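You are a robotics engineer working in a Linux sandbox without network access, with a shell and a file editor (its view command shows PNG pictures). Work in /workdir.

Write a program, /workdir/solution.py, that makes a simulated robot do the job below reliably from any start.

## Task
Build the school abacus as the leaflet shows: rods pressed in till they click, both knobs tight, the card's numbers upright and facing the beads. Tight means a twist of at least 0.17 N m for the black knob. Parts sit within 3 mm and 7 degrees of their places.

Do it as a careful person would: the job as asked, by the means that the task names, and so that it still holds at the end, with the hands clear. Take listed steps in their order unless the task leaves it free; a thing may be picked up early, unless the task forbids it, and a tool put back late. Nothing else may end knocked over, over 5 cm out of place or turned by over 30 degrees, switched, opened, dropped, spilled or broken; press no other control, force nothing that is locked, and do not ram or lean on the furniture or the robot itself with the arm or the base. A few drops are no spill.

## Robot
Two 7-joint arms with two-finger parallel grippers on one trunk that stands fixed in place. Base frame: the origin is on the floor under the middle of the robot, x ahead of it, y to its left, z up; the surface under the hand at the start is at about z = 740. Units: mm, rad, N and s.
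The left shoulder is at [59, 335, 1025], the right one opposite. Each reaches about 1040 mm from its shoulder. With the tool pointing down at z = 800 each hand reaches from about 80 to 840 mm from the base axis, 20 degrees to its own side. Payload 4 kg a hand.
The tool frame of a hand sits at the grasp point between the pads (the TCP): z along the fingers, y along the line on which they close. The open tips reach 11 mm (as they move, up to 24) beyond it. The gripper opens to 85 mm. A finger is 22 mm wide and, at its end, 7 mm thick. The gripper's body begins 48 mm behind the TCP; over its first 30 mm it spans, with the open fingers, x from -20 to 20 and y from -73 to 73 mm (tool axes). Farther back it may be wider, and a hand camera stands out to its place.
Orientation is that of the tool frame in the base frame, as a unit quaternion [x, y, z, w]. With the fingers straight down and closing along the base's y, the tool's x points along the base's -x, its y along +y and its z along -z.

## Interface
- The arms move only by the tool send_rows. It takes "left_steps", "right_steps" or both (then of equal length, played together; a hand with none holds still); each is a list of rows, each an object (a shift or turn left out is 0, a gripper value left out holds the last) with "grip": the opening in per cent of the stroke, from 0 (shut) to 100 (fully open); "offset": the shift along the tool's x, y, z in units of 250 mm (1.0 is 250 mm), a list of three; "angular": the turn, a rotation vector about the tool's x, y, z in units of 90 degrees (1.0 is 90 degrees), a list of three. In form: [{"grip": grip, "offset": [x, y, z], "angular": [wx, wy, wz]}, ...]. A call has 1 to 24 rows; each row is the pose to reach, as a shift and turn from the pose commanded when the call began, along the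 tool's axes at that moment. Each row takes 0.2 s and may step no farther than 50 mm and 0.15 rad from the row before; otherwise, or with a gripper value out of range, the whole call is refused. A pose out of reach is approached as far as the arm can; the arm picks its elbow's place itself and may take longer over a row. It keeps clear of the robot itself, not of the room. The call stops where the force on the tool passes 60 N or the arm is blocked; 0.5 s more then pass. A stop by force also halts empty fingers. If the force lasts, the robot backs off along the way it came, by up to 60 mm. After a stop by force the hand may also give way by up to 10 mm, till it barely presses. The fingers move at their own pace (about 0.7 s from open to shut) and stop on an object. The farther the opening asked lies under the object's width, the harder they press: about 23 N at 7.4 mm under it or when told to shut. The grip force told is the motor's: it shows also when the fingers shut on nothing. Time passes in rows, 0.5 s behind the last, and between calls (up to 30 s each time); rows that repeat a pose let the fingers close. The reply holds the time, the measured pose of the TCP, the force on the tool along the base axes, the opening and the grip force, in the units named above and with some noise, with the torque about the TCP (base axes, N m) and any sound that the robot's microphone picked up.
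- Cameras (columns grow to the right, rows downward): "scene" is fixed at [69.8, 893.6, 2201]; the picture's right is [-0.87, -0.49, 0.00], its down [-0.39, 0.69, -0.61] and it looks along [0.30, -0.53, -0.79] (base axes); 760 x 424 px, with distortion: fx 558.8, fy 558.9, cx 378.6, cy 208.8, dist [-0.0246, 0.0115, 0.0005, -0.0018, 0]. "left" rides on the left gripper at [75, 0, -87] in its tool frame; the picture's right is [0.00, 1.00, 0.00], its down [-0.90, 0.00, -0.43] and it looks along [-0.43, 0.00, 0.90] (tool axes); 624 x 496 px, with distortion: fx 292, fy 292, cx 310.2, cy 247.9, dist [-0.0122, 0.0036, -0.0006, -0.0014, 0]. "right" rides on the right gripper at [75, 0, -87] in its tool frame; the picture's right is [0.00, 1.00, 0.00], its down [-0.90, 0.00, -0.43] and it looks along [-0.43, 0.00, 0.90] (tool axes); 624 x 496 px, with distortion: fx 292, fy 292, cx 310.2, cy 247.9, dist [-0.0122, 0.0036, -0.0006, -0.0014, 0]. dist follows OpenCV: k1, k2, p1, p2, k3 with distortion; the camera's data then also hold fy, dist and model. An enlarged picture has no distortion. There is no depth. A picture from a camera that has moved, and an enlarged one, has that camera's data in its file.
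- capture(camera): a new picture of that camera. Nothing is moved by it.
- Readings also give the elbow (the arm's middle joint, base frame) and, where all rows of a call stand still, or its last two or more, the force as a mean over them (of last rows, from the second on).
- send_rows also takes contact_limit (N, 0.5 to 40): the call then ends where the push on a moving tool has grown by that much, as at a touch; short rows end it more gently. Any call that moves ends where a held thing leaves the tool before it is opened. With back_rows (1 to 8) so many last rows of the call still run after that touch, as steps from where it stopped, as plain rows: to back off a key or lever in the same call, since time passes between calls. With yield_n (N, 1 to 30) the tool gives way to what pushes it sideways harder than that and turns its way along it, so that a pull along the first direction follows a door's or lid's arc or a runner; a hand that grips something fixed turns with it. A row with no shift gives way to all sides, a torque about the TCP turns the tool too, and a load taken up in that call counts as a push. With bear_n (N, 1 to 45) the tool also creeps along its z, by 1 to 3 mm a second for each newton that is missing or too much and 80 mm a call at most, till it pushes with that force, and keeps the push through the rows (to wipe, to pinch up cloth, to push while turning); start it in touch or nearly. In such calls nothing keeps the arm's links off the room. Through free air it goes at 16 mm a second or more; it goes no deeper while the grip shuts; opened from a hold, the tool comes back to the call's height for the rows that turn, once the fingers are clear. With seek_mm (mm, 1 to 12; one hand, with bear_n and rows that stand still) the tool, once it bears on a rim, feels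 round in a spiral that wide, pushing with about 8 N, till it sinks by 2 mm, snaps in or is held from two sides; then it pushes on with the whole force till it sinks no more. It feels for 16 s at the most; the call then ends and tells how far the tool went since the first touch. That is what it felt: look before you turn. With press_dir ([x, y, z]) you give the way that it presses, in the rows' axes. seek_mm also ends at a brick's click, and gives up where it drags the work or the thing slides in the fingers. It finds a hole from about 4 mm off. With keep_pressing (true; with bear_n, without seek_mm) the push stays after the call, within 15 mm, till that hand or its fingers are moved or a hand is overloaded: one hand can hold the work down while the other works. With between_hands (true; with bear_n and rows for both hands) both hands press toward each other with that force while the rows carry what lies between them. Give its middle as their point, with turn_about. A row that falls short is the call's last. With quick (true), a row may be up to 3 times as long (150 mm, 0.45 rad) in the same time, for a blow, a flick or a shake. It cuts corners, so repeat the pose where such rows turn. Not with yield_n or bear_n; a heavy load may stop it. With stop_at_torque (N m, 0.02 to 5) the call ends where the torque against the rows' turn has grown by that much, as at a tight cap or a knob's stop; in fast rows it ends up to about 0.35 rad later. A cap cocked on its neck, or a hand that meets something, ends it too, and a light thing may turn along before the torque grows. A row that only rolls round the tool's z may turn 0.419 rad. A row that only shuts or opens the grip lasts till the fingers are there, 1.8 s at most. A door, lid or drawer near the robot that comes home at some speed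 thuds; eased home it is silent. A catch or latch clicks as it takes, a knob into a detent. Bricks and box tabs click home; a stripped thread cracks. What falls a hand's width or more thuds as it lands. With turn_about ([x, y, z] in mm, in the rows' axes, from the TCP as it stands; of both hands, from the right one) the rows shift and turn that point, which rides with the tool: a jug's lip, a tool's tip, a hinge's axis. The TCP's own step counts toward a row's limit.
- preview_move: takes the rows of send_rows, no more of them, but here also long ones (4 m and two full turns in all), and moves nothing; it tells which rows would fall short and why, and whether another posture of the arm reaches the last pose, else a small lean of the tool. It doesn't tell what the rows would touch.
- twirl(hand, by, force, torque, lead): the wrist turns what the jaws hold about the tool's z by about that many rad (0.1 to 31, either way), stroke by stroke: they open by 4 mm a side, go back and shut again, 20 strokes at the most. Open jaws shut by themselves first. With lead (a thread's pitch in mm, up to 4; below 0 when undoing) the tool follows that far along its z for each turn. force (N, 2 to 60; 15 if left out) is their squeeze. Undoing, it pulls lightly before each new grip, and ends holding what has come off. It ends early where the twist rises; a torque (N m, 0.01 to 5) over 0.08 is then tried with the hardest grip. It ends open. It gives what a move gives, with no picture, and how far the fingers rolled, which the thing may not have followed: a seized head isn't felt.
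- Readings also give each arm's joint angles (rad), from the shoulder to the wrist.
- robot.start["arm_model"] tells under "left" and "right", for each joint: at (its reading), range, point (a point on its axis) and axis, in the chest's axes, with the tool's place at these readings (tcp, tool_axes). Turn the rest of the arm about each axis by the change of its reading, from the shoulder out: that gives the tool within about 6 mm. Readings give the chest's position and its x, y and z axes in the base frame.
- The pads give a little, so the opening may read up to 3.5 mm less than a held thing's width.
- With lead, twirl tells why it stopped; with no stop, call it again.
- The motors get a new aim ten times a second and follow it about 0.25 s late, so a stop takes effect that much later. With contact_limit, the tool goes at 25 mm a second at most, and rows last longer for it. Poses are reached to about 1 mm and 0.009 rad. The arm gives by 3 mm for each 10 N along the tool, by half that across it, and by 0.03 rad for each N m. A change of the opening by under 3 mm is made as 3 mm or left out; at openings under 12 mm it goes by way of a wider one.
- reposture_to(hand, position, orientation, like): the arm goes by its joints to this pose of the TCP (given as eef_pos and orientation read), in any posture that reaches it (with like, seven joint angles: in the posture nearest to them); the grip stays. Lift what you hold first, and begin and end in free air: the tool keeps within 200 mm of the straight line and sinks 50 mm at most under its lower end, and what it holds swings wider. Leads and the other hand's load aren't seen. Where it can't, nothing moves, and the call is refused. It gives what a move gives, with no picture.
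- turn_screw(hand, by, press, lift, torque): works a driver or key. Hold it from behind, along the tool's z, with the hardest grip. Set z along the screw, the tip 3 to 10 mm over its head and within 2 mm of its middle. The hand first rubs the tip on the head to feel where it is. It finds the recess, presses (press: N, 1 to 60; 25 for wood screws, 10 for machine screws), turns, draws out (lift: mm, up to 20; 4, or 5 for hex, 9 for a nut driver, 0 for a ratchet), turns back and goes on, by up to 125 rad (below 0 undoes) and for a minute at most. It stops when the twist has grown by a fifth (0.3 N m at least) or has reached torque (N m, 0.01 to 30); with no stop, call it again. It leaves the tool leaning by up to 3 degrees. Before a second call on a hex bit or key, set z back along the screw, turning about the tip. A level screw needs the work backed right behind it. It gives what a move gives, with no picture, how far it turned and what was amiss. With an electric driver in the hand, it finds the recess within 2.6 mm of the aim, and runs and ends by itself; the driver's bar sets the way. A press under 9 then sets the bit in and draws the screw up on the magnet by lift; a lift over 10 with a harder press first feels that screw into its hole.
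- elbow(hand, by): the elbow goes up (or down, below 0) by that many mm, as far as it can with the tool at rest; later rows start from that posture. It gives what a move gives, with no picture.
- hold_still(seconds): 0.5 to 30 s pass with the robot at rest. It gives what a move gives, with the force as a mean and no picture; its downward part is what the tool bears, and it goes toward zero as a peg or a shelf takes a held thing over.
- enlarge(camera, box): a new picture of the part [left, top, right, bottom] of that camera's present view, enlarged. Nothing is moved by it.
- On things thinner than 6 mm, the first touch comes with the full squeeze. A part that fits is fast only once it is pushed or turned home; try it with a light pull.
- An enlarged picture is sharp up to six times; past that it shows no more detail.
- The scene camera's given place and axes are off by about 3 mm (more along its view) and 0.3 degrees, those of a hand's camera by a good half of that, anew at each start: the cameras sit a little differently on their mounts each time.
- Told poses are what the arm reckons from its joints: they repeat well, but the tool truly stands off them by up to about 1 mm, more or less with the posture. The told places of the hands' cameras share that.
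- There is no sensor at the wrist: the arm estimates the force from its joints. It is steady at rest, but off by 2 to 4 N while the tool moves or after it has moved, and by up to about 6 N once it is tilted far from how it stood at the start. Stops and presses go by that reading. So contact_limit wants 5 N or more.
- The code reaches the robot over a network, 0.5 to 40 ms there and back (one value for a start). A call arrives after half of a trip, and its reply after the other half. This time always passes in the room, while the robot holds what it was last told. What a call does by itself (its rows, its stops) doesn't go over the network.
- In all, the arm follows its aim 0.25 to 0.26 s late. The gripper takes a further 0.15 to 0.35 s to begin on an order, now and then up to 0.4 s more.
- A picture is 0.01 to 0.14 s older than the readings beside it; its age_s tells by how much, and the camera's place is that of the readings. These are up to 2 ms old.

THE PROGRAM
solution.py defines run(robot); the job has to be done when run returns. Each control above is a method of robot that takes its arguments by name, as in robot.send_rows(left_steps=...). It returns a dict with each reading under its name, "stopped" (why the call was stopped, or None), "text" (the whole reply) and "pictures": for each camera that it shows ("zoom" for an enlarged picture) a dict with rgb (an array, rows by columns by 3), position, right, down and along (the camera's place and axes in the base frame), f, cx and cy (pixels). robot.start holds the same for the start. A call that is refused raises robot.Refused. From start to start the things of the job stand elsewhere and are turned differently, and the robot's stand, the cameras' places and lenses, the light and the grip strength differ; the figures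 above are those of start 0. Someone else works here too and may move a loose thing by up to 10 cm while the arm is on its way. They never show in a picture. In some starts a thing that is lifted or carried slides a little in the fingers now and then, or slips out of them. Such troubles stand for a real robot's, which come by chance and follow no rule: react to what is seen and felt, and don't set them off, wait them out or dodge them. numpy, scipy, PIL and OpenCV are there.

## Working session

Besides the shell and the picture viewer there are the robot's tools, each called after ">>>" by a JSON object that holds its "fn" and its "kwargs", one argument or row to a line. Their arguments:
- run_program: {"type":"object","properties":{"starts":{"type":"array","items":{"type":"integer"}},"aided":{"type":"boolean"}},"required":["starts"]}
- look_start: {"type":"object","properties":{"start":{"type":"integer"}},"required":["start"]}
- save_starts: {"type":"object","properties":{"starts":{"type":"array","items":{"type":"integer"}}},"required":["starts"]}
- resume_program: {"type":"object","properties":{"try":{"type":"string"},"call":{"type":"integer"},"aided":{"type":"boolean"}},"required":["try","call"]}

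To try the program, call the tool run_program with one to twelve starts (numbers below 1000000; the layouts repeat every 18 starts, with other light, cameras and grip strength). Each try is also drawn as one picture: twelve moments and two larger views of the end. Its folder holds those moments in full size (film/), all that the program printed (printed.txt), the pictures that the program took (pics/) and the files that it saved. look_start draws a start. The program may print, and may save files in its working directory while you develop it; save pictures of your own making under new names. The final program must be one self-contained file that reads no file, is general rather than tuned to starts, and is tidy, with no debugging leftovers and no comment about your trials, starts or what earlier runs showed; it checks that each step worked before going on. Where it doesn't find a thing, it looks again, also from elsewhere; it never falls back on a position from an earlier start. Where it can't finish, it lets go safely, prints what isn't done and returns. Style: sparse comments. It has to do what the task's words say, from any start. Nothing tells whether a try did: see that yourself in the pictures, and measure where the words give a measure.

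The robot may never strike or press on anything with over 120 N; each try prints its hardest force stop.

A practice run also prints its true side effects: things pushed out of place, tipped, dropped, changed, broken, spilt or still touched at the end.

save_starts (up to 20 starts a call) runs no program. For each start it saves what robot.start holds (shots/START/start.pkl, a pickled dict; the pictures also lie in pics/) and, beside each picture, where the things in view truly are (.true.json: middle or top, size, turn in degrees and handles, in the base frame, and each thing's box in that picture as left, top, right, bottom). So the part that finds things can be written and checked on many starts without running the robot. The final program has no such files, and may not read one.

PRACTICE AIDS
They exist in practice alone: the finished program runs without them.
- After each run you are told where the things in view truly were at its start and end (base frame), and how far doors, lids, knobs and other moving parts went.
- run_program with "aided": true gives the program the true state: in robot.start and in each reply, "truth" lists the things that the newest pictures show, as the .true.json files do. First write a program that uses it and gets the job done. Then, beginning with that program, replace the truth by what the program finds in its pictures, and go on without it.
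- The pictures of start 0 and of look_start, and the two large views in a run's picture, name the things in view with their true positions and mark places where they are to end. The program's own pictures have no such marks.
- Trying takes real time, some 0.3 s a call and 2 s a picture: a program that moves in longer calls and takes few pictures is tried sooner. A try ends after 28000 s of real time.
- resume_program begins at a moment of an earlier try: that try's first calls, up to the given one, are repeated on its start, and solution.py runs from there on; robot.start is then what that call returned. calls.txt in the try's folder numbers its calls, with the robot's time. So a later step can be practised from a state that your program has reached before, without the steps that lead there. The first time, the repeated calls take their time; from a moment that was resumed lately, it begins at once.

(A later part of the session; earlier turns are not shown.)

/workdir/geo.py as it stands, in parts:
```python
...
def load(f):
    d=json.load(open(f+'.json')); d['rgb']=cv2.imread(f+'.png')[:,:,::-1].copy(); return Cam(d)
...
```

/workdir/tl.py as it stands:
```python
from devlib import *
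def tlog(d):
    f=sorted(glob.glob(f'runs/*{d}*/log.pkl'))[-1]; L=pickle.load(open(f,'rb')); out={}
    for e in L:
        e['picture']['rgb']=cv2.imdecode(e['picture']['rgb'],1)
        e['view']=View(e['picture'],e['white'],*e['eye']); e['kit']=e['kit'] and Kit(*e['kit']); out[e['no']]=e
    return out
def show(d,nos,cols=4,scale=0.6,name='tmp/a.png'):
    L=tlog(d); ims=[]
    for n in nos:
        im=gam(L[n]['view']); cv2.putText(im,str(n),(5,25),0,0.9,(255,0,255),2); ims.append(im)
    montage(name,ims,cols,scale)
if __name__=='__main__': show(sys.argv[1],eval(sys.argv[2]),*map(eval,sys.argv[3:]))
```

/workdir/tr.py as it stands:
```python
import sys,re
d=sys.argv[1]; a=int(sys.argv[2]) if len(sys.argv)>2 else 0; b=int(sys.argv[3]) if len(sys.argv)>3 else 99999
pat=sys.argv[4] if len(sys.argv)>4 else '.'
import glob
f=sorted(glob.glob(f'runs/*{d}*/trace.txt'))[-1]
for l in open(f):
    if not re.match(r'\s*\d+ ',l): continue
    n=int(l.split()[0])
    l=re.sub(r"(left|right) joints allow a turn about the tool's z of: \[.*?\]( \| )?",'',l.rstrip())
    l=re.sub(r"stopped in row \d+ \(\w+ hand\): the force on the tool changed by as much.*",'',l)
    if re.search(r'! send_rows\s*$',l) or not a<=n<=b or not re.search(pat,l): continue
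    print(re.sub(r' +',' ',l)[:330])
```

```bash
cd /workdir && ls runs | tail -12; python tr.py 022_start59 0 99999 'attempt|count_beads|XX' | head -120
```

```text
021_start37
021_start38
021_start40
021_start43
022_start54
022_start57
022_start58
022_start59
022_start60
022_start64
022_start65
022_start67
 0 0 attempt finding the kit .
 28 45 attempt standing the red column's rod . red
 43 80 attempt standing the yellow column's rod . yellow
 57 109 attempt standing the green column's rod . green
 65 126 XX carry Dropped('on purpose')
 74 142 XX take Missed('the grip missed')
 119 244 attempt standing the blue column's rod . blue
 132 275 XX carry Dropped('on purpose')
 148 307 attempt pressing in the blue column's rod . blue
 153 318 attempt pressing in the green column's rod . green
 159 330 attempt pressing in the yellow column's rod . yellow
 162 335 attempt pressing in the red column's rod . red
 165 340 attempt threading red bead 1 . red 1
 167 343 count_beads pic167 -> 0
 195 394 count_beads pic195 -> 2
 195 394 attempt threading red bead 2 . red 2
 195 394 attempt threading red bead 3 . red 3
 213 422 count_beads pic213 -> 2
 215 423 count_beads pic215 -> 2
 248 479 count_beads pic248 -> 2
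 278 532 count_beads pic278 -> 3
 278 532 attempt threading yellow bead 1 . yellow 1
 296 564 count_beads pic296 -> 1
 296 564 attempt threading yellow bead 2 . yellow 2
 331 624 count_beads pic331 -> 2
 331 624 attempt threading green bead 1 . green 1
 397 709 XX feel_in Trouble('the part does not go in')
 403 718 count_beads pic403 -> 0
 433 774 count_beads pic433 -> 2
 433 774 attempt threading green bead 2 . green 2
 433 774 attempt threading green bead 3 . green 3
 451 803 count_beads pic451 -> 2
 453 804 count_beads pic453 -> 2
 483 855 count_beads pic483 -> 3
 483 855 attempt threading green bead 4 . green 4
 515 913 count_beads pic515 -> 4
 515 913 attempt threading blue bead 1 . blue 1
 533 948 count_beads pic533 -> 1
 533 948 attempt threading blue bead 2 . blue 2
 564 1003 count_beads pic564 -> 2
 564 1003 attempt fitting the top rail .
 655 1130 attempt tightening the right knob . -118.00
 723 1422 attempt tightening the left knob . 118.00
 793 1714 attempt standing the card in its slot .
```

```bash
cd /workdir && python tr.py 022_start65 0 99999 'attempt|count_beads|XX|left the tool' | head -120; cat runs/022_start65/printed.txt
```

```text
 0 0 attempt finding the kit .
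 28 44 attempt standing the red column's rod . red
 42 77 attempt standing the yellow column's rod . yellow
 55 109 XX carry Dropped('on purpose')
 64 125 XX take Missed('the grip missed')
 117 244 attempt standing the green column's rod . green
 127 270 XX carry Dropped('on purpose')
 139 290 XX take Missed('the grip missed')
 179 366 ! send_rows stopped in row 4 (right hand): the held thing left the tool; the commanded pose is now the measured one
 179 366 XX carry Dropped('the part has slipped out of the fingers')
 216 437 attempt standing the blue column's rod . blue
 230 469 attempt pressing in the blue column's rod . blue
 235 478 attempt pressing in the green column's rod . green
 238 484 attempt pressing in the yellow column's rod . yellow
 244 496 attempt pressing in the red column's rod . red
 247 502 attempt threading red bead 1 . red 1
 265 536 count_beads pic265 -> 1
 265 536 attempt threading red bead 2 . red 2
 289 583 count_beads pic289 -> 2
 289 583 attempt threading red bead 3 . red 3
 307 612 count_beads pic307 -> 3
 307 612 attempt threading yellow bead 1 . yellow 1
 339 682 count_beads pic339 -> 1
 339 682 attempt threading yellow bead 2 . yellow 2
 358 720 count_beads pic358 -> 2
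 358 720 attempt threading green bead 1 . green 1
 376 752 count_beads pic376 -> 2
 376 752 attempt threading green bead 2 . green 2
 376 752 attempt threading green bead 3 . green 3
 394 784 count_beads pic394 -> 2
 396 785 count_beads pic396 -> 2
 426 839 count_beads pic426 -> 3
 426 839 attempt threading green bead 4 . green 4
 436 859 ! send_rows heard: thud | stopped in row 9 (left hand): the held thing left the tool; the commanded pose is now the measured one
 436 859 XX carry Dropped('the part has slipped out of the fingers')
 440 864 count_beads pic440 -> 3
 462 907 ! send_rows heard: thud | stopped in row 11 (left hand): the held thing left the tool; the commanded pose is now the measured one
 462 907 XX carry Dropped('the part has slipped out of the fingers')
 466 911 count_beads pic466 -> 3
 488 956 ! send_rows heard: thud | stopped in row 8 (left hand): the held thing left the tool; the commanded pose is now the measured one
 488 956 XX carry Dropped('the part has slipped out of the fingers')
 492 962 count_beads pic492 -> 3
 525 1035 count_beads pic525 -> 4
 525 1035 attempt threading blue bead 1 . blue 1
 548 1081 count_beads pic548 -> 1
 548 1081 attempt threading blue bead 2 . blue 2
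 566 1113 count_beads pic566 -> 2
 566 1113 attempt fitting the top rail .
 586 1148 attempt tightening the right knob . -118.00
 602 1180 XX untangle Refused('it found no way there; nothing moved')
 602 1180 XX carry Refused('it found no way there; nothing moved')
 630 1232 XX untangle Refused('it found no way there; nothing moved')
 630 1232 XX carry Refused('it found no way there; nothing moved')
 633 1234 XX untangle Refused('it found no way there; nothing moved')
 633 1234 XX carry Refused('it found no way there; nothing moved')
 723 1592 attempt tightening the left knob . 118.00
 795 1897 attempt standing the card in its slot .
standing the yellow column's rod: on purpose
standing the yellow column's rod: the grip missed
standing the yellow column's rod: the fallen rod cannot be taken up
on purpose
standing the green column's rod: the rod is not in its hole
standing the green column's rod: the grip missed
the part has slipped out of the fingers
standing the green column's rod: the rod is not in its hole
threading green bead 3: the bead is not on its rod
threading green bead 4: the part has slipped out of the fingers
threading green bead 4: the part has slipped out of the fingers
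threading green bead 4: the part has slipped out of the fingers
tightening the right knob: it found no way there; nothing moved
tightening the right knob: it found no way there; nothing moved
real 5411 sim 1994.7 calls 838
```

```bash
cd /workdir && python tl.py 022_start59 "[195,213,248,278,433,451,483,515]" 4 0.6 && python tr.py 022_start65 426 530 | head -90
```

```text
 426 839 count_beads pic426 -> 3
 426 839 attempt threading green bead 4 . green 4
 426 839 inspect l green(190.1 313.2 -20.0)
 430 848 fit_thing pic428 -> green(191.5 313.5 -27.0) t0/0 err=[ 0.7 -0.2 0.3] t0
 432 852 track pic432 -> . 0.55 d=[-0.8 -0.2 0. ]
 432 852 take G[l c2.2 (185.6 313.5 -7.4) y0 l20 hold[-1.2 -0. 20.5] gap38] . 25
 434 856 grip = 0 -> 27.1 at (185.7 313.5 -7.8) F[ 0.7 -0.5 0.3]
 435 857 carry (-5.8 -24.0 117.6) y0 l20
 436 859 ! send_rows heard: thud | stopped in row 9 (left hand): the held thing left the tool; the commanded pose is now the measured one
 436 859 XX carry Dropped('the part has slipped out of the fingers')
 436 859 put_back
 437 861 grip = 38 -> 38.0 at (112.5 185.9 119.6) F[ 0.3 -1.8 0.9]
 440 864 count_beads pic440 -> 3
 440 864 survey -160 200
 442 867 survey 60 200
 444 869 survey 60 -200
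 447 876 survey -160 -200
 449 878 survey_table = green(142.2 229.9 -20.3) blue(-70.0 315.4 -20.3) blue(-159.4 83.1 -20.3) knob(134.0 -210.0 -20.0) knob(136.0 -236.0 -20.0) knob(132.0 -278.0 -20.0) knob(-8.0 -412.0 -20.0) knob(-172.0 -268.0 -20.0)
 449 878 inspect l green(142.2 229.9 -20.3)
 454 889 fit_thing pic452 -> green(141.4 229.6 -15.0) t0/0 err=[-0.3 -0.2 0.3] t0
 456 895 orient = left [602.75 39.12 774.29] 0.06
 458 900 track pic458 -> . 0.57 d=[-0.2 0.2 0. ]
 458 900 take G[l c1.2 (141.2 229.6 2.3) y-105 l0 hold[ 0. 0. 17.3] gap38] . 25
 460 904 grip = 0 -> 27.1 at (141.3 229.2 2.6) F[ 1.5 -0.3 0.5]
 461 905 carry (0.0 -24.0 115.3) y-105 l0
 462 907 ! send_rows heard: thud | stopped in row 11 (left hand): the held thing left the tool; the commanded pose is now the measured one
 462 907 XX carry Dropped('the part has slipped out of the fingers')
 462 907 put_back
 463 909 grip = 38 -> 38.0 at (42.6 52.7 117.7) F[ 1. -2.7 0.8]
 466 911 count_beads pic466 -> 3
 466 911 survey -160 200
 468 915 survey 60 200
 470 918 survey 60 -200
 473 925 survey -160 -200
 475 928 survey_table = green(78.8 93.8 -20.3) blue(-69.7 313.5 -20.3) blue(-159.2 83.3 -20.3) knob(134.0 -216.0 -20.0) knob(130.0 -256.0 -20.0) knob(134.0 -176.0 -20.0) knob(-8.0 -412.0 -20.0) knob(-170.0 -268.0 -20.0)
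 475 928 inspect l green(78.8 93.8 -20.3)
 480 941 fit_thing pic478 -> green(71.1 94.8 -15.0) t0/0 err=[ 0.7 -1. 0.3] t0
 482 946 orient = left [602.4 39.23 774.29] 0.07
 484 950 track pic484 -> . 0.57 d=[-0.4 0. 0. ]
 484 950 take G[l c0.8 (71.4 94.7 2.3) y0 l0 hold[ 0. 0. 17.3] gap36] . 25
 486 953 grip = 0 -> 27.1 at (71.2 95.0 2.4) F[ 1.1 -0.9 0.5]
 487 954 carry (0.0 -24.0 115.3) y0 l0
 488 956 ! send_rows heard: thud | stopped in row 8 (left hand): the held thing left the tool; the commanded pose is now the measured one
 488 956 XX carry Dropped('the part has slipped out of the fingers')
 488 956 put_back
 489 958 grip = 36 -> 36.0 at (12.4 -3.5 117.2) F[ 0.8 -0.2 -1.2]
 491 962 WRIST left [ 1.46 0.9 1. 2.13 1.06 -0.23 -1.99] (-82.1 23.1 50.0)
 492 962 count_beads pic492 -> 3
 492 962 survey -160 200
 492 962 untangle l
 497 972 survey 60 200
 499 975 survey 60 -200
 502 982 survey -160 -200
 504 984 survey_table = green(42.6 21.9 -20.3) blue(-70.1 313.6 -20.3) blue(-159.6 83.4 -20.3) green(26.0 60.0 -20.0) knob(136.0 -242.0 -20.0) knob(136.0 -220.0 -20.0) knob(132.0 -178.0 -20.0) knob(130.0 -282.0 -20.0) green(48.0 64.0 -20.0) knob(-8.0 -412.0 -20.0) knob(-170.0 -268.0 -20.0)
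 504 984 inspect l green(42.6 21.9 -20.3)
 509 1006 fit_thing pic507 -> green(25.6 40.6 7.0) t0/0 err=[-0.1 -0.2 0.3] t0
 511 1012 orient = left [602.51 38.9 774.29] 0.08
 513 1018 track pic513 -> . 0.58 d=[ 0.1 -0.5 0. ]
 513 1018 take G[l c3.0 (31.5 40.9 25.3) y0 l0 hold[-6. -0. 18.3] gap36] . 25
 515 1021 grip = 0 -> 27.1 at (31.8 40.4 25.3) F[ 1.8 -0.5 -0.8]
 516 1022 carry (6.0 -24.0 116.3) y0 l0
 517 1024 feel_in 877.59 14 .
 518 1024 HELD []
 520 1029 lower = (6.2 -24.2 85.7) z860.0 (asked 860.6) F[ 0.6 -1.2 0.3] gap27.1
 520 1029 feel_in = (6.2 -24.2 85.7)
 521 1030 lower = (6.1 -23.7 68.3) z842.6 (asked 843.1) F[ 1.3 -1.5 0.4] gap27.1
 522 1032 grip = 36 -> 36.3 at (6.2 -23.8 69.6) F[ 0.8 -2. 1.2]
 524 1035 WRIST left [ 1.37 0.82 0.83 2.12 0.43 -0.12 -1.33] (-82.0 22.4 48.8)
 525 1035 count_beads pic525 -> 4
 525 1035 attempt threading blue bead 1 . blue 1
 525 1035 inspect l blue(-70.1 314.3 -20.0)
 525 1035 untangle l
```

View /workdir/tmp/a.png

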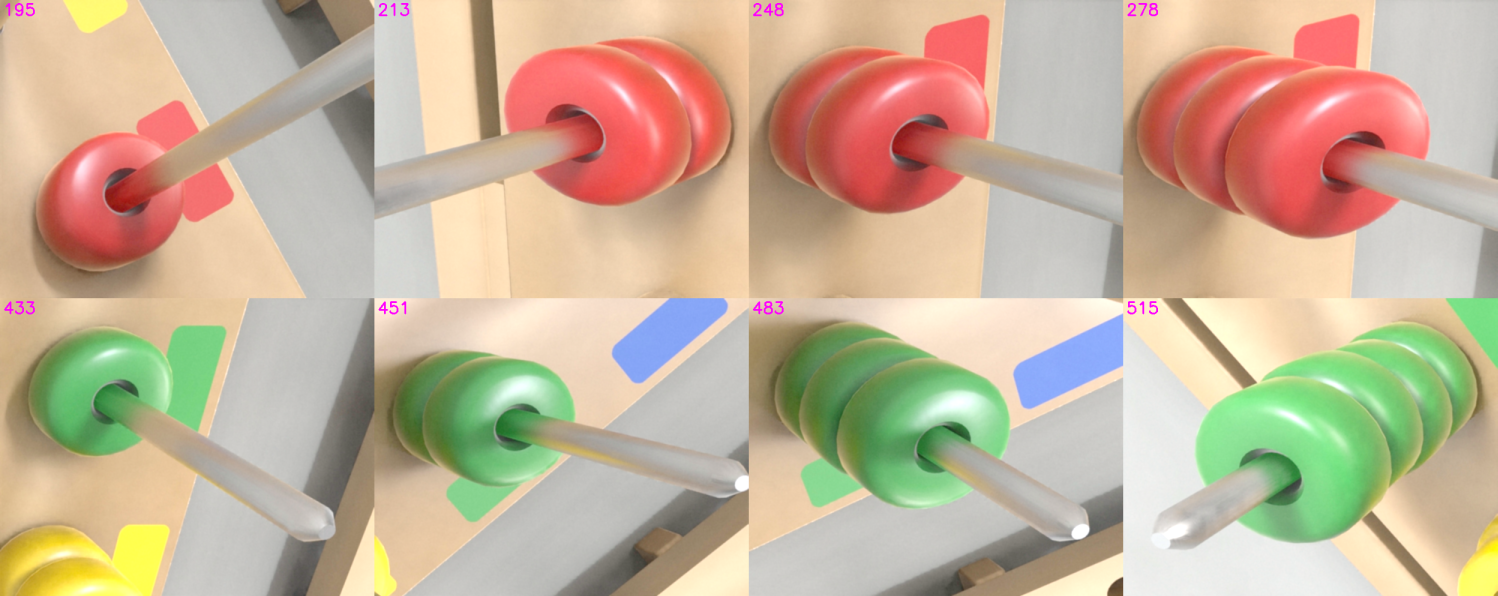

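```bash
cd /workdir && python tr.py 022_start59 215 280 | head -70; cat t_cnt.py
```

```text
 215 423 count_beads pic215 -> 2
 215 423 survey -160 200
 217 426 survey 60 200
 219 430 survey 60 -200
 222 437 survey -160 -200
 224 439 survey_table = yellow(-3.8 181.0 -19.7) yellow(14.7 397.1 -19.7) green(90.9 365.6 -19.7) green(91.9 213.6 -19.7) green(-153.8 176.0 -19.7) blue(-163.1 65.9 -19.7) blue(-39.3 390.7 -19.7) red(155.3 308.1 -19.7) green(144.7 390.0 -19.7) knob(134.0 -198.0 -20.0) knob(130.0 -238.0 -20.0) knob(52.0 -328.0 -20.0) knob(-172.0 
 224 439 inspect l red(155.3 308.1 -19.7)
 229 448 fit_thing pic227 -> red(157.9 305.0 -21.1) t56/-2 err=[-1.3 0.6 0.3] t56
 229 448 plan_relay = P[c5.1 G[l c2.2 (157.7 305.0 -3.0) y-2 l20 hold[-6. 0. 17.1] gap36] above (102.4 48.9 25.4) y-105 l50 sink 20]
 231 453 track pic231 -> . 0.50 d=[-0. -0.3 0. ]
 231 453 take G[l c2.2 (157.7 305.0 -3.0) y-2 l20 hold[-6. 0. 17.1] gap36] . 25
 233 456 grip = 0 -> 26.1 at (157.9 304.9 -3.3) F[-2.3 -0.9 0.3]
 234 458 carry (102.4 48.9 25.4) y-105 l50
 236 464 lower = (102.6 49.3 4.8) z779.2 (asked 779.9) F[-0.3 -0.9 2.2] gap26.1
 237 465 grip = 42 -> 41.5 at (103.0 48.5 4.9) F[-0.6 -0.5 1.8]
 238 466 inspect l red(100.3 40.3 -10.8)
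 242 470 fit_thing pic240 -> red(101.6 44.8 -15.0) t0/0 err=[-0.6 1. 0.4] t0
 244 475 orient = left [551.15 140.99 774.42] 0.29
 246 477 track pic246 -> . 0.03 d=[ 2.4 -10.7 0. ]
 246 477 put_back
 248 479 count_beads pic248 -> 2
 248 479 survey -160 200
 250 484 survey 60 200
 252 486 survey 60 -200
 255 492 survey -160 -200
 257 495 survey_table = red(120.5 -2.9 -19.7) yellow(-4.3 180.6 -19.7) yellow(14.8 396.7 -19.7) green(91.5 213.0 -19.7) green(90.9 365.0 -19.7) green(-152.3 174.0 -19.7) blue(-161.8 65.9 -19.7) blue(-39.2 390.5 -19.7) green(144.8 389.3 -19.7) knob(132.0 -206.0 -20.0) knob(132.0 -246.0 -20.0) knob(52.0 -330.0 -20.0) knob(-172.0 -
 257 495 inspect l red(120.5 -2.9 -19.7)
 262 505 fit_thing pic260 -> red(115.8 -3.3 -15.0) t0/0 err=[-0.1 1.3 0.4] t0
 264 509 orient = left [551.44 141.69 774.42] 0.31
 266 514 track pic266 -> . 0.58 d=[-0.1 -0.4 0. ]
 266 514 take G[l c0.1 (115.5 -4.0 2.3) y-120 l0 hold[ 0. 0. 17.3] gap38] . 25
 268 518 grip = 0 -> 27.3 at (116.0 -4.2 2.4) F[-1.5 -0.6 1.4]
 269 520 carry (-0.0 72.0 115.3) y-120 l0
 270 522 feel_in 876.72 14 .
 271 522 HELD []
 273 527 lower = (0.3 71.7 84.8) z859.2 (asked 859.7) F[-1.4 -0.6 1.1] gap27.3
 273 527 feel_in = (0.3 71.7 84.8)
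 274 529 lower = (0.1 71.7 54.2) z828.6 (asked 829.0) F[-1.1 0.2 0.1] gap27.3
 275 530 grip = 36 -> 36.0 at (0.1 71.7 54.2) F[-1.1 0.2 0. ]
 278 532 count_beads pic278 -> 3
 278 532 attempt threading yellow bead 1 . yellow 1
 278 532 inspect l yellow(-4.2 179.3 -20.0)
from tl import *
ims=[]
for d in ('016_start18','016_start19','016_start21','016_start23'):
    L=tlog(d)
    for n,e in L.items():
        tr=[x for x in e['notes'] if x[0]=='track' and len(x[1][2])==1]
        if not tr: continue
        colour,p,_=tr[0][1][1]; kit=e['kit']; v=e['view']; k=round((kit.local(p)[2]+7)/14)
        foot=kit.at(0,COLUMNS[colour],0); hue=v.hue(colour); away=math.atan2(*(foot-v.eye)[1::-1])
        ring=np.array([r*heading(away+s*t*DEG) for r in (7,8.5,10) for s in (-1,1) for t in (35,45,55)])
        sh=[round(float((v.sample(hue,foot+14*(j+1)*UP+ring)>0).mean()),2) for j in range(5)]
        e_=v.eye-foot
        print(d,n,colour,k,count_beads(v,kit,colour),sh,'tilt %.0f'%(math.atan2(np.linalg.norm(e_[:2]),e_[2]-14*k)/DEG))
        im=gam(v)
        for j in (k-1,k):
            for x,y in v.project(foot+14*(j+1)*UP+ring): cv2.circle(im,(int(x),int(y)),1,(255,0,255) if j==k else (0,0,0),-1)
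        ims.append(im)
montage('tmp/a.png',ims[::2][:12],4,0.75)
```

```bash
cd /workdir && python tr.py 022_start59 331 433 | grep -v 'lower =' | head -50;  python tr.py 022_start59 331 433 | grep 'lower =' | head -14
```

```text
 331 624 count_beads pic331 -> 2
 331 624 attempt threading green bead 1 . green 1
 331 624 inspect l green(91.8 211.3 -20.0)
 335 631 fit_thing pic333 -> green(88.0 209.7 -15.0) t0/0 err=[-0.7 0.8 0.4] t0
 337 636 track pic337 -> . 0.52 d=[-0.3 -0.1 0. ]
 337 636 take G[l c0.1 (88.0 209.7 2.3) y-45 l0 hold[ 0. 0. 17.3] gap38] . 25
 339 640 grip = 0 -> 25.5 at (87.9 210.0 2.5) F[-1.4 -0.8 0.4]
 340 642 carry (0.0 -24.0 115.3) y-45 l0
 341 645 feel_in 876.72 14 .
 342 645 HELD []
 397 709 XX feel_in Trouble('the part does not go in')
 397 709 put_back
 397 709 carry (88.0 209.7 17.3) y-45 l0 0.00
 400 716 grip = 38 -> 38.0 at (88.4 210.2 2.7) F[-1.3 -1. 0.1]
 403 718 count_beads pic403 -> 0
 403 718 survey -160 200
 405 721 survey 60 200
 407 724 survey 60 -200
 410 730 survey -160 -200
 412 732 survey_table = green(91.1 365.8 -19.7) green(95.8 215.8 -19.7) green(-154.1 174.6 -19.7) blue(-161.5 64.6 -19.7) blue(-39.1 391.1 -19.7) green(145.0 388.0 -19.7) knob(136.0 -210.0 -20.0) knob(136.0 -188.0 -20.0) knob(52.0 -328.0 -20.0) knob(130.0 -250.0 -20.0) knob(-172.0 -252.0 -20.0)
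 412 732 inspect l green(91.1 365.8 -19.7)
 417 746 fit_thing pic415 -> green(88.4 360.7 -15.0) t0/0 err=[-1.1 0.8 0.4] t0
 419 751 orient = left [551.16 141.57 774.42] 0.39
 421 754 track pic421 -> . 0.54 d=[ 0.3 -0. 0. ]
 421 754 take G[l c0.1 (89.2 360.7 2.3) y-90 l0 hold[ 0. 0. 17.3] gap38] . 25
 423 758 grip = 0 -> 26.1 at (89.3 360.9 2.6) F[-1.6 0.4 1.5]
 424 759 carry (0.0 -24.0 115.3) y-90 l0
 425 763 feel_in 876.72 14 .
 426 763 HELD []
 428 767 feel_in = (0.2 -24.7 85.4)
 430 772 grip = 36 -> 36.0 at (0.1 -24.2 33.6) F[-2. 0.5 0.6]
 433 774 count_beads pic433 -> 2
 433 774 attempt threading green bead 2 . green 2
 433 774 attempt threading green bead 3 . green 3
 433 774 inspect l green(96.6 214.0 -20.0)
 345 650 lower = (0.6 -23.9 97.4) z871.8 (asked 859.7) F[-1.7 -0.9 -0.1] gap24.9
 349 656 lower = (-4.5 -28.2 98.5) z872.9 (asked 859.7) F[-0.6 -0.6 0.8] gap24.9
 353 660 lower = (-0.9 -23.0 97.7) z872.1 (asked 855.9) F[-2.4 0.1 1.2] gap24.9
 357 665 lower = (0.8 -26.0 97.8) z872.2 (asked 855.9) F[-0.8 0.3 1.5] gap24.9
 361 669 lower = (-1.4 -24.1 97.6) z872.0 (asked 855.9) F[-0.8 -0.3 1.4] gap24.9
 365 674 lower = (0.4 -21.9 97.7) z872.1 (asked 855.9) F[-1.8 -1. 0.5] gap24.9
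 369 678 lower = (-0.3 -26.4 98.3) z872.7 (asked 855.9) F[-1.3 -1.3 1.4] gap24.4
 373 682 lower = (2.1 -24.1 97.7) z872.1 (asked 855.9) F[-1.2 0.6 1.4] gap24.4
 377 687 lower = (-3.1 -22.9 98.1) z872.5 (asked 855.9) F[-1.3 -0.4 1.6] gap24.4
 381 691 lower = (-0.6 -20.7 97.6) z872.0 (asked 855.9) F[-1.8 -1.1 1.9] gap24.4
 385 696 lower = (0.2 -27.1 98.4) z872.8 (asked 855.9) F[-1.7 -0.4 1. ] gap24.4
 389 700 lower = (3.7 -25.7 97.2) z871.6 (asked 855.9) F[-1.7 -0.5 0.2] gap24.4
 393 704 lower = (-2.4 -21.0 97.1) z871.5 (asked 855.9) F[-1.4 -0.7 2.3] gap24.4
 397 709 lower = (1.9 -26.9 98.0) z872.4 (asked 855.9) F[-2.2 -0.2 2. ] gap24.4
```

```bash
cd /workdir && ls runs/022_start59/pics | sed -n 1,400p | grep png | tr '\n' ' ' | cut -c1-2500; sed -n 335,346p runs/022_start59/calls.txt | cut -c1-200
```

```text
000_left.png 000_right.png 000_scene.png 001_left.png 005_zoom.png 007_zoom.png 010_zoom.png 012_zoom.png 016_zoom.png 019_zoom.png 021_zoom.png 023_zoom.png 026_left.png 028_left.png 032_right.png 035_right.png 039_zoom.png 048_left.png 057_zoom.png 067_left.png 076_zoom.png 088_zoom.png 097_left.png 099_left.png 103_right.png 105_right.png 107_zoom.png 111_zoom.png 113_zoom.png 116_zoom.png 128_zoom.png 130_zoom.png 132_zoom.png 135_zoom.png 142_left.png 156_zoom.png 167_zoom.png 175_right.png 183_zoom.png 189_zoom.png 201_zoom.png 204_left.png 206_left.png 209_right.png 211_right.png 215_zoom.png 217_zoom.png 219_zoom.png 224_left.png 232_zoom.png 234_zoom.png 236_zoom.png 238_zoom.png 244_left.png 251_zoom.png 253_zoom.png 255_left.png 258_left.png 261_right.png 263_right.png 266_zoom.png 268_zoom.png 271_zoom.png 280_zoom.png 282_zoom.png 284_zoom.png 287_zoom.png 289_zoom.png 291_left.png 293_left.png 296_right.png 298_right.png 302_zoom.png 304_zoom.png 306_zoom.png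 308_zoom.png 313_left.png 321_zoom.png 323_zoom.png 325_zoom.png 327_zoom.png 332_left.png 340_zoom.png 342_zoom.png 344_zoom.png 346_zoom.png 348_zoom.png 350_zoom.png 360_zoom.png 362_zoom.png 364_zoom.png 369_left.png 377_zoom.png 379_zoom.png 381_zoom.png 383_zoom.png 388_left.png 451_zoom.png 453_left.png 455_left.png 459_right.png 461_right.png 464_zoom.png 466_zoom.png 468_zoom.png 470_zoom.png 475_left.png 483_zoom.png 485_zoom.png 487_zoom.png 489_zoom.png 494_left.png 501_zoom.png 503_zoom.png 506_left.png 508_left.png 511_right.png 513_right.png 516_zoom.png 518_zoom.png 520_zoom.png 522_zoom.png 527_left.png 535_zoom.png 537_zoom.png 539_zoom.png 541_zoom.png 551_zoom.png 553_zoom.png 556_zoom.png 561_left.png 568_zoom.png 570_zoom.png 572_zoom.png 574_zoom.png 579_left.png 587_zoom.png 589_zoom.png 591_zoom.png 593_zoom.png 602_zoom.png 604_zoom.png 606_zoom.png 611_left.png 619_zoom.png 621_zoom.png 623_zoom.png 629_left.png 714_zoom.png 716_zoom.png 718_zoom.png 720_zoom.png 730_zoom.png 732_zoom.png 734_zoom.png 736_zoom.png 745_zoom.png 747_zoom.png 749_zoom.png 751_zoom.png 754_zoom.png 759_left.png 787_zoom.png 794_zoom.png 796_zoom.png 798_zoom.png 800_zoom.png 802_zoom.png 804_zoom.png 806_zoom.png 808_zoom.png 810_zoom.png 820_zoom.png 822_zoom.png 824_zoom.png 826_zoom.png 828_zoom.png 834_left.png 860_zoom.png 862_zoom.png 868_right.png 879_zoom.png 
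335 631.2 s enlarge
336 636.5 s send_rows
337 636.5 s enlarge
338 639.2 s send_rows
339 640.3 s send_rows
340 641.5 s send_rows
341 644.9 s send_rows
342 644.9 s capture
343 645.6 s send_rows
344 648.7 s send_rows
345 650.1 s send_rows
346 650.9 s send_rows
```

```bash
cd /workdir && python -c "
import cv2,numpy as np
d='runs/022_start59/pics/'
ims=[cv2.imread(d+n) for n in ('383_zoom.png','388_left.png','475_left.png','494_left.png')]
ims=[cv2.resize(ims[0],(624,496))]+[cv2.resize(i[200:420,170:447],(624,496),interpolation=cv2.INTER_CUBIC) for i in ims[1:]]
cv2.imwrite('tmp/a.png',np.vstack([np.hstack(ims[:2]),np.hstack(ims[2:])]))"
```

```text
(no output)
```

View /workdir/tmp/a.png

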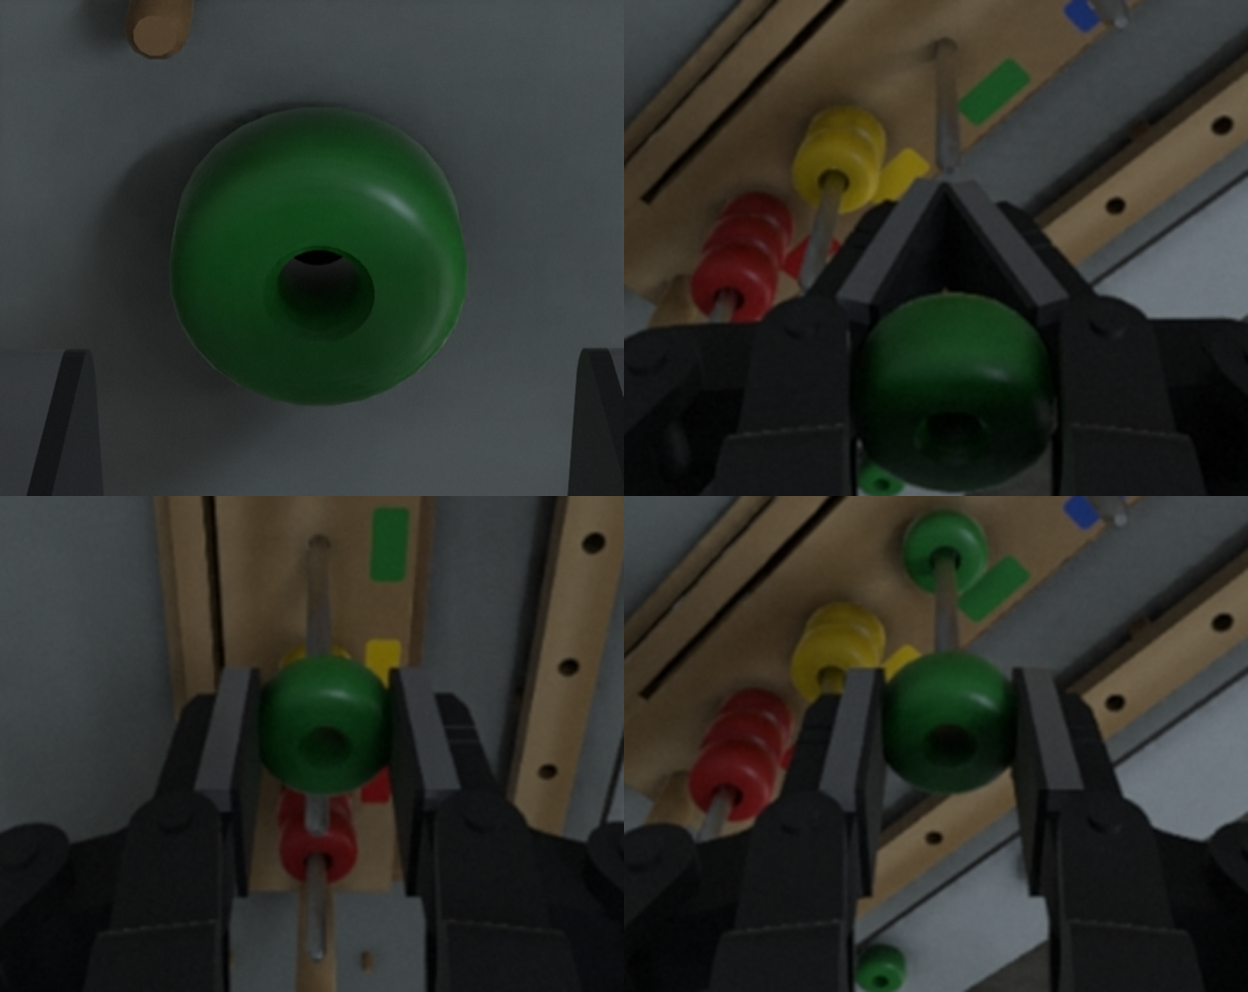

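```bash
cd /workdir && python tr.py 022_start65 586 680 | head -70; grep -h WRIST runs/022_start*/trace.txt runs/02[01]_start*/trace.txt | cut -c1-140
```

```text
 586 1148 feel_height = -0.49
 586 1148 attempt tightening the right knob . -118.00
 586 1148 inspect r knob(-9.9 -411.6 -19.7)
 593 1160 fit_thing pic589 -> knob(-5.5 -417.2 -25.0) t180/-180
 593 1160 plan_relay = P[c11.9 G[r c1.5 (-12.1 -423.8 -9.3) y45 l50 hold[-6. 0. 17.3] gap35] above (-103.8 -115.7 24.5) y105 l-35 sink 20]
 594 1168 WRIST right [ 1.92 -1.21 2.12 1.96 0.3 0.18 1.23] (-12.4 -423.7 25.2)
 595 1168 track pic595 -> . 0.54 d=[0.4 0.3 0. ]
 595 1168 take G[r c1.5 (-12.1 -423.8 -9.3) y45 l50 hold[-6. 0. 17.3] gap35] . 25
 597 1172 grip = 0 -> 24.8 at (-12.1 -423.4 -9.2) F[-1.7 -1.5 1. ]
 598 1173 carry (-103.8 -115.7 24.5) y105 l-35
 599 1177 ! send_rows right hand out of reach, approached as far as the arm can: row 16 (row 16: joint 1 at its end (1 is at the shoulder); short by 20.0 mm and 0.122 rad) | 
 599 1177 untangle r
 600 1178 ! send_rows right hand out of reach, approached as far as the arm can: row 3 (row 3: joint 1 at its end (1 is at the shoulder); short by 24.0 mm and 0.0 rad) | 
 602 1180 REFUSED reposture_to it found no way there; nothing moved
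 602 1180 XX untangle Refused('it found no way there; nothing moved')
 602 1180 XX carry Refused('it found no way there; nothing moved')
 602 1180 put_back
 602 1180 carry (-12.1 -423.8 5.7) y45 l50 0.00
 604 1187 lower = (-11.8 -423.5 -8.6) z766.0 (asked 765.3) F[-1.8 -0.6 1.6] gap24.8
 605 1188 grip = 35 -> 34.6 at (-11.8 -423.5 -8.5) F[-1.8 -0.5 1.5]
 606 1189 survey -160 200
 609 1195 survey 60 200
 611 1198 survey 60 -200
 614 1204 survey -160 -200
 616 1207 survey_table = knob(136.0 -254.0 -20.0) knob(136.0 -232.0 -20.0) knob(136.0 -188.0 -20.0) knob(-8.0 -412.0 -20.0) knob(-172.0 -268.0 -20.0)
 616 1207 inspect r knob(-8.0 -412.0 -20.0)
 622 1216 fit_thing pic618 -> knob(-5.6 -417.7 -25.0) t180/-180
 622 1216 plan_relay = P[c11.9 G[r c1.5 (-12.3 -424.3 -9.3) y45 l50 hold[-6. 0. 17.3] gap35] above (-103.8 -115.7 24.5) y105 l-35 sink 20]
 623 1225 WRIST right [ 2. -1.08 2.32 1.97 2.36 -0.24 -0.89] (-12.6 -424.8 25.3)
 624 1225 track pic624 -> . 0.50 d=[1.1 0.8 0. ]
 624 1225 take G[r c1.5 (-12.3 -424.3 -9.3) y45 l50 hold[-6. 0. 17.3] gap35] . 25
 626 1228 grip = 0 -> 24.8 at (-12.5 -424.9 -9.5) F[-0.2 -0.8 0.9]
 627 1230 carry (-103.8 -115.7 24.5) y105 l-35
 627 1230 untangle r
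 630 1232 REFUSED reposture_to it found no way there; nothing moved
 630 1232 XX untangle Refused('it found no way there; nothing moved')
 630 1232 XX carry Refused('it found no way there; nothing moved')
 630 1232 put_back
 630 1232 carry (-12.3 -424.4 5.6) y45 l50 0.00
 630 1232 untangle r
 633 1234 REFUSED reposture_to it found no way there; nothing moved
 633 1234 XX untangle Refused('it found no way there; nothing moved')
 633 1234 XX carry Refused('it found no way there; nothing moved')
 640 1266 lower = (-113.0 -416.9 -9.4) z765.2 (asked 765.3) F[-3.4 0.4 1.3] gap24.8
 641 1268 grip = 35 -> 34.6 at (-112.2 -416.6 -9.4) F[-3.5 -0.1 1.6]
 642 1268 survey -160 200
 642 1268 untangle r
 648 1288 survey 60 200
 650 1290 survey 60 -200
 653 1296 survey -160 -200
 655 1298 survey_table = knob(136.0 -224.0 -20.0) knob(136.0 -200.0 -20.0) knob(136.0 -256.0 -20.0) knob(-104.0 -404.0 -20.0) knob(-170.0 -268.0 -20.0)
 655 1298 inspect r knob(-104.0 -404.0 -20.0)
 660 1307 WRIST right [ 0.49 0.48 0.59 2.37 -0.5 0.24 -0.35] (-213.8 -404.8 31.7)
 661 1307 fit_thing pic657 -> knob(-104.6 -409.9 -25.0) t180/-180
 661 1307 plan_relay = P[c11.8 G[r c1.5 (-107.0 -419.0 -9.3) y75 l50 hold[-6. -0. 17.3] gap35] above (-103.8 -115.7 24.5) y105 l-35 sink 20]
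 664 1321 track pic664 -> . 0.56 d=[0.1 1.1 0. ]
 664 1321 take G[r c1.5 (-107.0 -419.0 -9.3) y75 l50 hold[-6. -0. 17.3] gap35] . 25
 666 1324 grip = 0 -> 24.8 at (-106.7 -419.2 -9.2) F[0. 0.9 2.7]
 667 1325 carry (-103.8 -115.7 24.5) y105 l-35
 669 1331 lower = (-104.1 -115.8 4.4) z779.0 (asked 779.1) F[-1.6 0.7 0.6] gap24.8
 670 1332 grip = 42 -> 41.6 at (-104.1 -115.8 4.4) F[-1.6 0.7 0.8]
 671 1334 inspect r knob(-100.3 -130.1 -6.4)
 677 1340 fit_thing pic673 -> knob(-97.8 -127.7 -10.4) t89/-74
 677 1340 plan_relay = P[c3.4 G[r c0.7 (-94.1 -140.4 2.4) y106 l50 hold[-1.3 0. 18.3] gap35] above (-108.2 8.2 24.5) y135 l-35 sink 20]
 679 1346 track pic679 -> . 0.33 d=[-0.6 0.5 0. ]
 679 1346 take G[r c0.7 (-94.1 -140.4 2.4) y106 l50 hold[-1.3 0. 18.3] gap35] . 25
  89   166   WRIST right [ 0.25  0.46  0.02  2.36  0.02 -0.12 -0.05] (-85.3 -176.0 47.8)
 212   439   WRIST right [ 1.58  0.88  0.37  2.   -1.71 -0.57  0.43] (-154.4 124.7 26.2)
  86   161   WRIST right [ 0.7   0.53  0.36  2.23 -0.34  0.01 -0.09] (-112.2 -176.5 47.5)
 318   649   WRIST right [ 1.44  0.97  0.27  1.63 -1.96 -0.67  0.84] (-154.9 171.0 27.4)
  66   119   WRIST left [ 0.37  0.54 -0.11  2.17  0.45  0.01 -0.34] (-124.0 15.9 47.3)
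  82   156   WRIST left [-0.11  0.67 -0.69  2.12  0.96  0.18 -0.27] (-143.7 -2.9 46.0)
 102   199   WRIST left [ 0.38  0.54 -0.1   2.18  0.69 -0.01 -0.57] (-123.1 15.8 47.6)
 123   243   WRIST left [ 0.38  0.54 -0.1   2.17  0.11  0.    0.  ] (-123.3 16.5 46.9)
 141   282   WRIST left [ 0.38  0.54 -0.1   2.17  0.06 -0.    0.06] (-123.5 16.2 47.0)
 162   326   WRIST left [ 0.39  0.54 -0.09  2.17  0.11  0.01  0.  ] (-123.3 13.4 47.4)
 166   343   WRIST left [-0.54  0.6  -0.64  2.26 -0.15  0.16  1.19] (-110.8 98.8 45.5)
 761  1495    WRIST left [ 0.13  0.41 -0.26  2.42 -0.18  0.16  0.87] (-212.5 47.4 38.8)
 238   478   WRIST left [-0.39  0.64 -0.62  2.15 -0.04  0.19  1.01] (-128.6 53.8 47.7)
 199   301   WRIST left [ 0.77  0.53  0.25  2.2   1.11  0.12 -1.67] (-78.8 52.1 47.4)
 156   317   WRIST right [ 0.88  0.68  0.54  1.93 -0.52  0.25 -0.03] (-43.5 -159.2 46.0)
 209   424    WRIST right [ 1.4   0.6   0.95  1.94 -0.45  0.07 -0.18] (-17.1 -65.9 195.5)
 491   962   WRIST left [ 1.46  0.9   1.    2.13  1.06 -0.23 -1.99] (-82.1 23.1 50.0)
 524  1035   WRIST left [ 1.37  0.82  0.83  2.12  0.43 -0.12 -1.33] (-82.0 22.4 48.8)
 565  1113   WRIST left [ 0.68  0.7  -0.04  1.81 -0.05  0.19  0.13] (-103.3 -97.2 38.4)
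 594  1168   WRIST right [ 1.92 -1.21  2.12  1.96  0.3   0.18  1.23] (-12.4 -423.7 25.2)
 623  1225   WRIST right [ 2.   -1.08  2.32  1.97  2.36 -0.24 -0.89] (-12.6 -424.8 25.3)
 660  1307    WRIST right [ 0.49  0.48  0.59  2.37 -0.5   0.24 -0.35] (-213.8 -404.8 31.7)
 731  1617   WRIST left [-1.58 -0.85 -2.52  1.82 -1.05  0.08  0.35] (-226.1 -231.6 35.4)
   7    12   WRIST right [ 0.09  0.56 -0.46  2.07  0.42  0.17  0.  ] (-71.1 -68.8 72.2)
  16    28   WRIST left [ 0.26  0.54 -0.28  2.04 -0.13  0.17  0.52] (-71.1 68.3 72.0)
 142   282   WRIST right [ 0.47  0.46  0.18  2.4  -0.42 -0.14  0.11] (-100.6 -228.8 47.5)
 323   609   WRIST right [-0.47  0.98 -1.07  2.26 -0.8  -0.39  1.78] (-81.8 -72.2 48.6)
 138   280    WRIST right [-0.82  0.69 -0.68  2.34 -0.11  0.12  1.44] (-247.4 -401.1 20.3)
 161   331    WRIST right [-1.57  0.7  -0.77  2.43 -0.92 -0.13  1.92] (-221.7 -492.6 22.2)
  75   152   WRIST left [ 0.4   0.31  1.26  1.68  2.84 -1.37 -1.19] (-220.4 585.1 275.6)
 241   500   WRIST right [ 1.09  0.66  0.56  1.99 -0.26  0.23 -0.44] (-104.5 -4.9 47.2)
 310   658    WRIST right [ 1.21  0.78  0.52  2.07 -1.19 -0.58  0.21] (-17.7 -21.3 117.9)
  59   107   WRIST left [-0.2   0.52 -0.58  2.44  0.46 -0.07  0.31] (-129.5 63.8 47.1)
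  80   143   WRIST left [-0.27  0.53 -0.63  2.44  0.13 -0.06  0.68] (-127.6 74.7 47.0)
 101   184   WRIST left [-0.15  0.51 -0.55  2.45  0.38 -0.09  0.36] (-132.0 56.2 47.3)
 122   223   WRIST left [-0.36  0.55 -0.66  2.44  0.13 -0.04  0.74] (-124.7 90.0 45.8)
 143   261   WRIST left [-0.3   0.53 -0.64  2.44  0.17 -0.04  0.66] (-127.7 79.6 47.4)
```

```bash
cd /workdir && python - <<'E'
import pickle,numpy as np
s=pickle.load(open('shots/0/start.pkl','rb'))
for k,v in s['arm_model']['left'].items(): print(k,np.round(v,2).tolist())
E
python tr.py 022_start64 0 200 'attempt|XX|snap|DROP|feel_height|thud' | head -40
```

```text
at [-0.11, 0.42, -0.56, 1.43, 0.22, 1.36, 2.69]
range [[-3.05, 3.05], [-2.2, 2.2], [-3.05, 3.05], [0.03, 2.53], [-3.05, 3.05], [-2.04, 2.04], [-3.05, 3.05]]
point [[60.0, 330.0, -128.4], [59.4, 335.3, 0.0], [143.7, 351.0, 192.2], [226.3, 354.6, 385.8], [406.8, 259.4, 343.0], [499.7, 213.8, 320.5], [499.9, 213.6, 153.1]]
axis [[0.0, 0.0, -1.0], [-0.11, 0.99, 0.0], [0.4, 0.04, 0.91], [0.39, 0.9, -0.21], [0.88, -0.43, -0.21], [0.44, 0.9, 0.0], [0.0, -0.0, -1.0]]
 0 0 attempt finding the kit .
 28 45 attempt standing the red column's rod . red
 38 68 DROPPED 4 7 (5.3 40.3 109.7)
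 38 68 XX carry Dropped('on purpose')
 43 77 feel_height = -6.26
 50 88 XX take Missed('the grip missed')
 175 259 ! send_rows heard: thud | 
 175 259 XX feel_in Dropped('the part has slipped out of the fingers')
 180 271 feel_height = -5.46Traceback (most recent call last):
  File "<stdin>", line 3, in <module>
    return _wrapfunc(a, 'round', decimals=decimals, out=out)
    return _wrapit(obj, method, *args, **kwds)
    result = getattr(arr, method)(*args, **kwds)
numpy._core._exceptions._UFuncOutputCastingError: Cannot cast ufunc 'multiply' output from dtype('float64') to dtype('bool') with casting rule 'same_kind'
```

```bash
cd /workdir && python tr.py 022_start67 0 9999 'attempt|XX|survey |fit_thing' | tail -62 | head -44; cat devlib.py | head -40; python - <<'E'
import json
for i in range(18):
    T=json.load(open(f'/workdir/shots/{i}/pics/000_scene.true.json'))['things']
    b=[t for t in T if 'base' in t['name']][0]
    print(i,[(t['name'],[round(a-c) for a,c in zip(t['centre'],b['centre'])],t.get('size'),t['yaw']) for t in T if 'leaf' in t['name'] or 'instr' in t['name']])
print([t['name'] for t in T])
E
```

```text
1083 2111 fit_thing pic1081 -> None
1083 2111 survey -160 200
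1086 2119 survey 60 200
1088 2122 survey 60 -200
1091 2129 survey -160 -200
1093 2131 survey -60 -380
1099 2145 fit_thing pic1097 -> None
1103 2151 fit_thing pic1101 -> None
1103 2151 survey -160 200
1106 2158 survey 60 200
1108 2161 survey 60 -200
1111 2167 survey -160 -200
1113 2169 survey -60 -380
1119 2182 fit_thing pic1117 -> None
1123 2189 fit_thing pic1121 -> None
1123 2189 survey -160 200
1126 2197 survey 60 200
1128 2199 survey 60 -200
1131 2205 survey -160 -200
1133 2208 survey -60 -380
1139 2222 fit_thing pic1137 -> None
1143 2228 fit_thing pic1141 -> None
1145 2231 survey -160 200
1148 2239 survey 60 200
1150 2241 survey 60 -200
1153 2248 survey -160 -200
1155 2250 survey -160 200
1158 2258 survey 60 200
1160 2261 survey 60 -200
1163 2268 survey -160 -200
1165 2270 survey -60 -380
1171 2284 fit_thing pic1169 -> None
1175 2292 fit_thing pic1173 -> None
1175 2292 survey -160 200
1178 2299 survey 60 200
1180 2302 survey 60 -200
1183 2308 survey -160 -200
1185 2310 survey -60 -380
1191 2322 fit_thing pic1189 -> None
1195 2328 fit_thing pic1193 -> None
1195 2328 survey -160 200
1198 2335 survey 60 200
1200 2338 survey 60 -200
1203 2344 survey -160 -200
import glob, json, pickle, sys, os
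for _f in sorted(glob.glob('/workdir/src/*.py')): exec(compile(open(_f).read(),_f,'exec'),globals())
np.set_printoptions(precision=2,suppress=True,linewidth=200)
def pic(f):
    f=f[:-4] if f.endswith('.png') else f
    d=json.load(open(f+'.json')); d['rgb']=cv2.imread(f+'.png')[:,:,::-1].copy(); return d
def truth(i): return json.load(open(f'/workdir/shots/{i%18}/pics/000_scene.true.json'))['things']
def true_kit(i):
    rail=np.array([x for x in truth(i) if x['name']=='top rail'][0]['centre'])
    return Kit(vec(rail[0]+92,rail[1],774),0)
def u8(view,g=170): return np.clip(view.rgb*g,0,255).astype(np.uint8)
def montage(name,ims,cols,scale=1):
    H=max(a.shape[0] for a in ims); W=max(a.shape[1] for a in ims)
    ims=[np.pad(a,((0,H-a.shape[0]),(0,W-a.shape[1]),(0,0))) for a in ims]
    while len(ims)%cols: ims.append(np.zeros_like(ims[0]))
    M=np.vstack([np.hstack(ims[i:i+cols]) for i in range(0,len(ims),cols)])
    scale=min(scale,1900/M.shape[1])
    if scale!=1: M=cv2.resize(M,None,fx=scale,fy=scale,interpolation=cv2.INTER_AREA)
    cv2.imwrite(name,M[:,:,::-1])
def load_log(d):
    log=pickle.load(open(d+'/log.pkl','rb'))
    eyes={e['side']:e for e in log if e['tag']=='eye'}
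    out=[]
    for e in log:
        if 'picture' in e:
            e['picture']['rgb']=cv2.imdecode(e['picture']['rgb'],1)
            E=eyes[e['side']]; e['view']=View(e['picture'],E['white'],E['turn'],E['shift']); e['kit']=Kit(*E['kit']); e['eye']=E
            out.append(e)
    return out
def gam(v,g=0.6): return (255*np.clip(v.rgb/1.15,0,1)**g).astype(np.uint8).copy()
def grouped(log):
    G={}
    for e in log:
        if isinstance(e['tag'],tuple): G.setdefault((e['tag'][0],tuple(e['tag'][1])),[]).append(e)
    return GTraceback (most recent call last):
  File "<stdin>", line 4, in <module>
IndexError: list index out of range
```

```bash
cd /workdir && python tl.py 022_start67 "[1158,1160,1163,1165]" 2 1 && python - <<'E'
import json
T=json.load(open(f'/workdir/shots/3/pics/000_scene.true.json'))['things']
print([(t['name'],t['centre']) for t in T if 'bead' not in t['name']])
E
```

```text
[('top rail', [510.0, -10.0, 765.0]), ('number card', [693.0, -280.0, 814.0]), ('steel rod', [517.0, -211.0, 798.0]), ('steel rod', [517.0, -257.0, 798.0]), ('steel rod', [517.0, -304.0, 798.0])]
```

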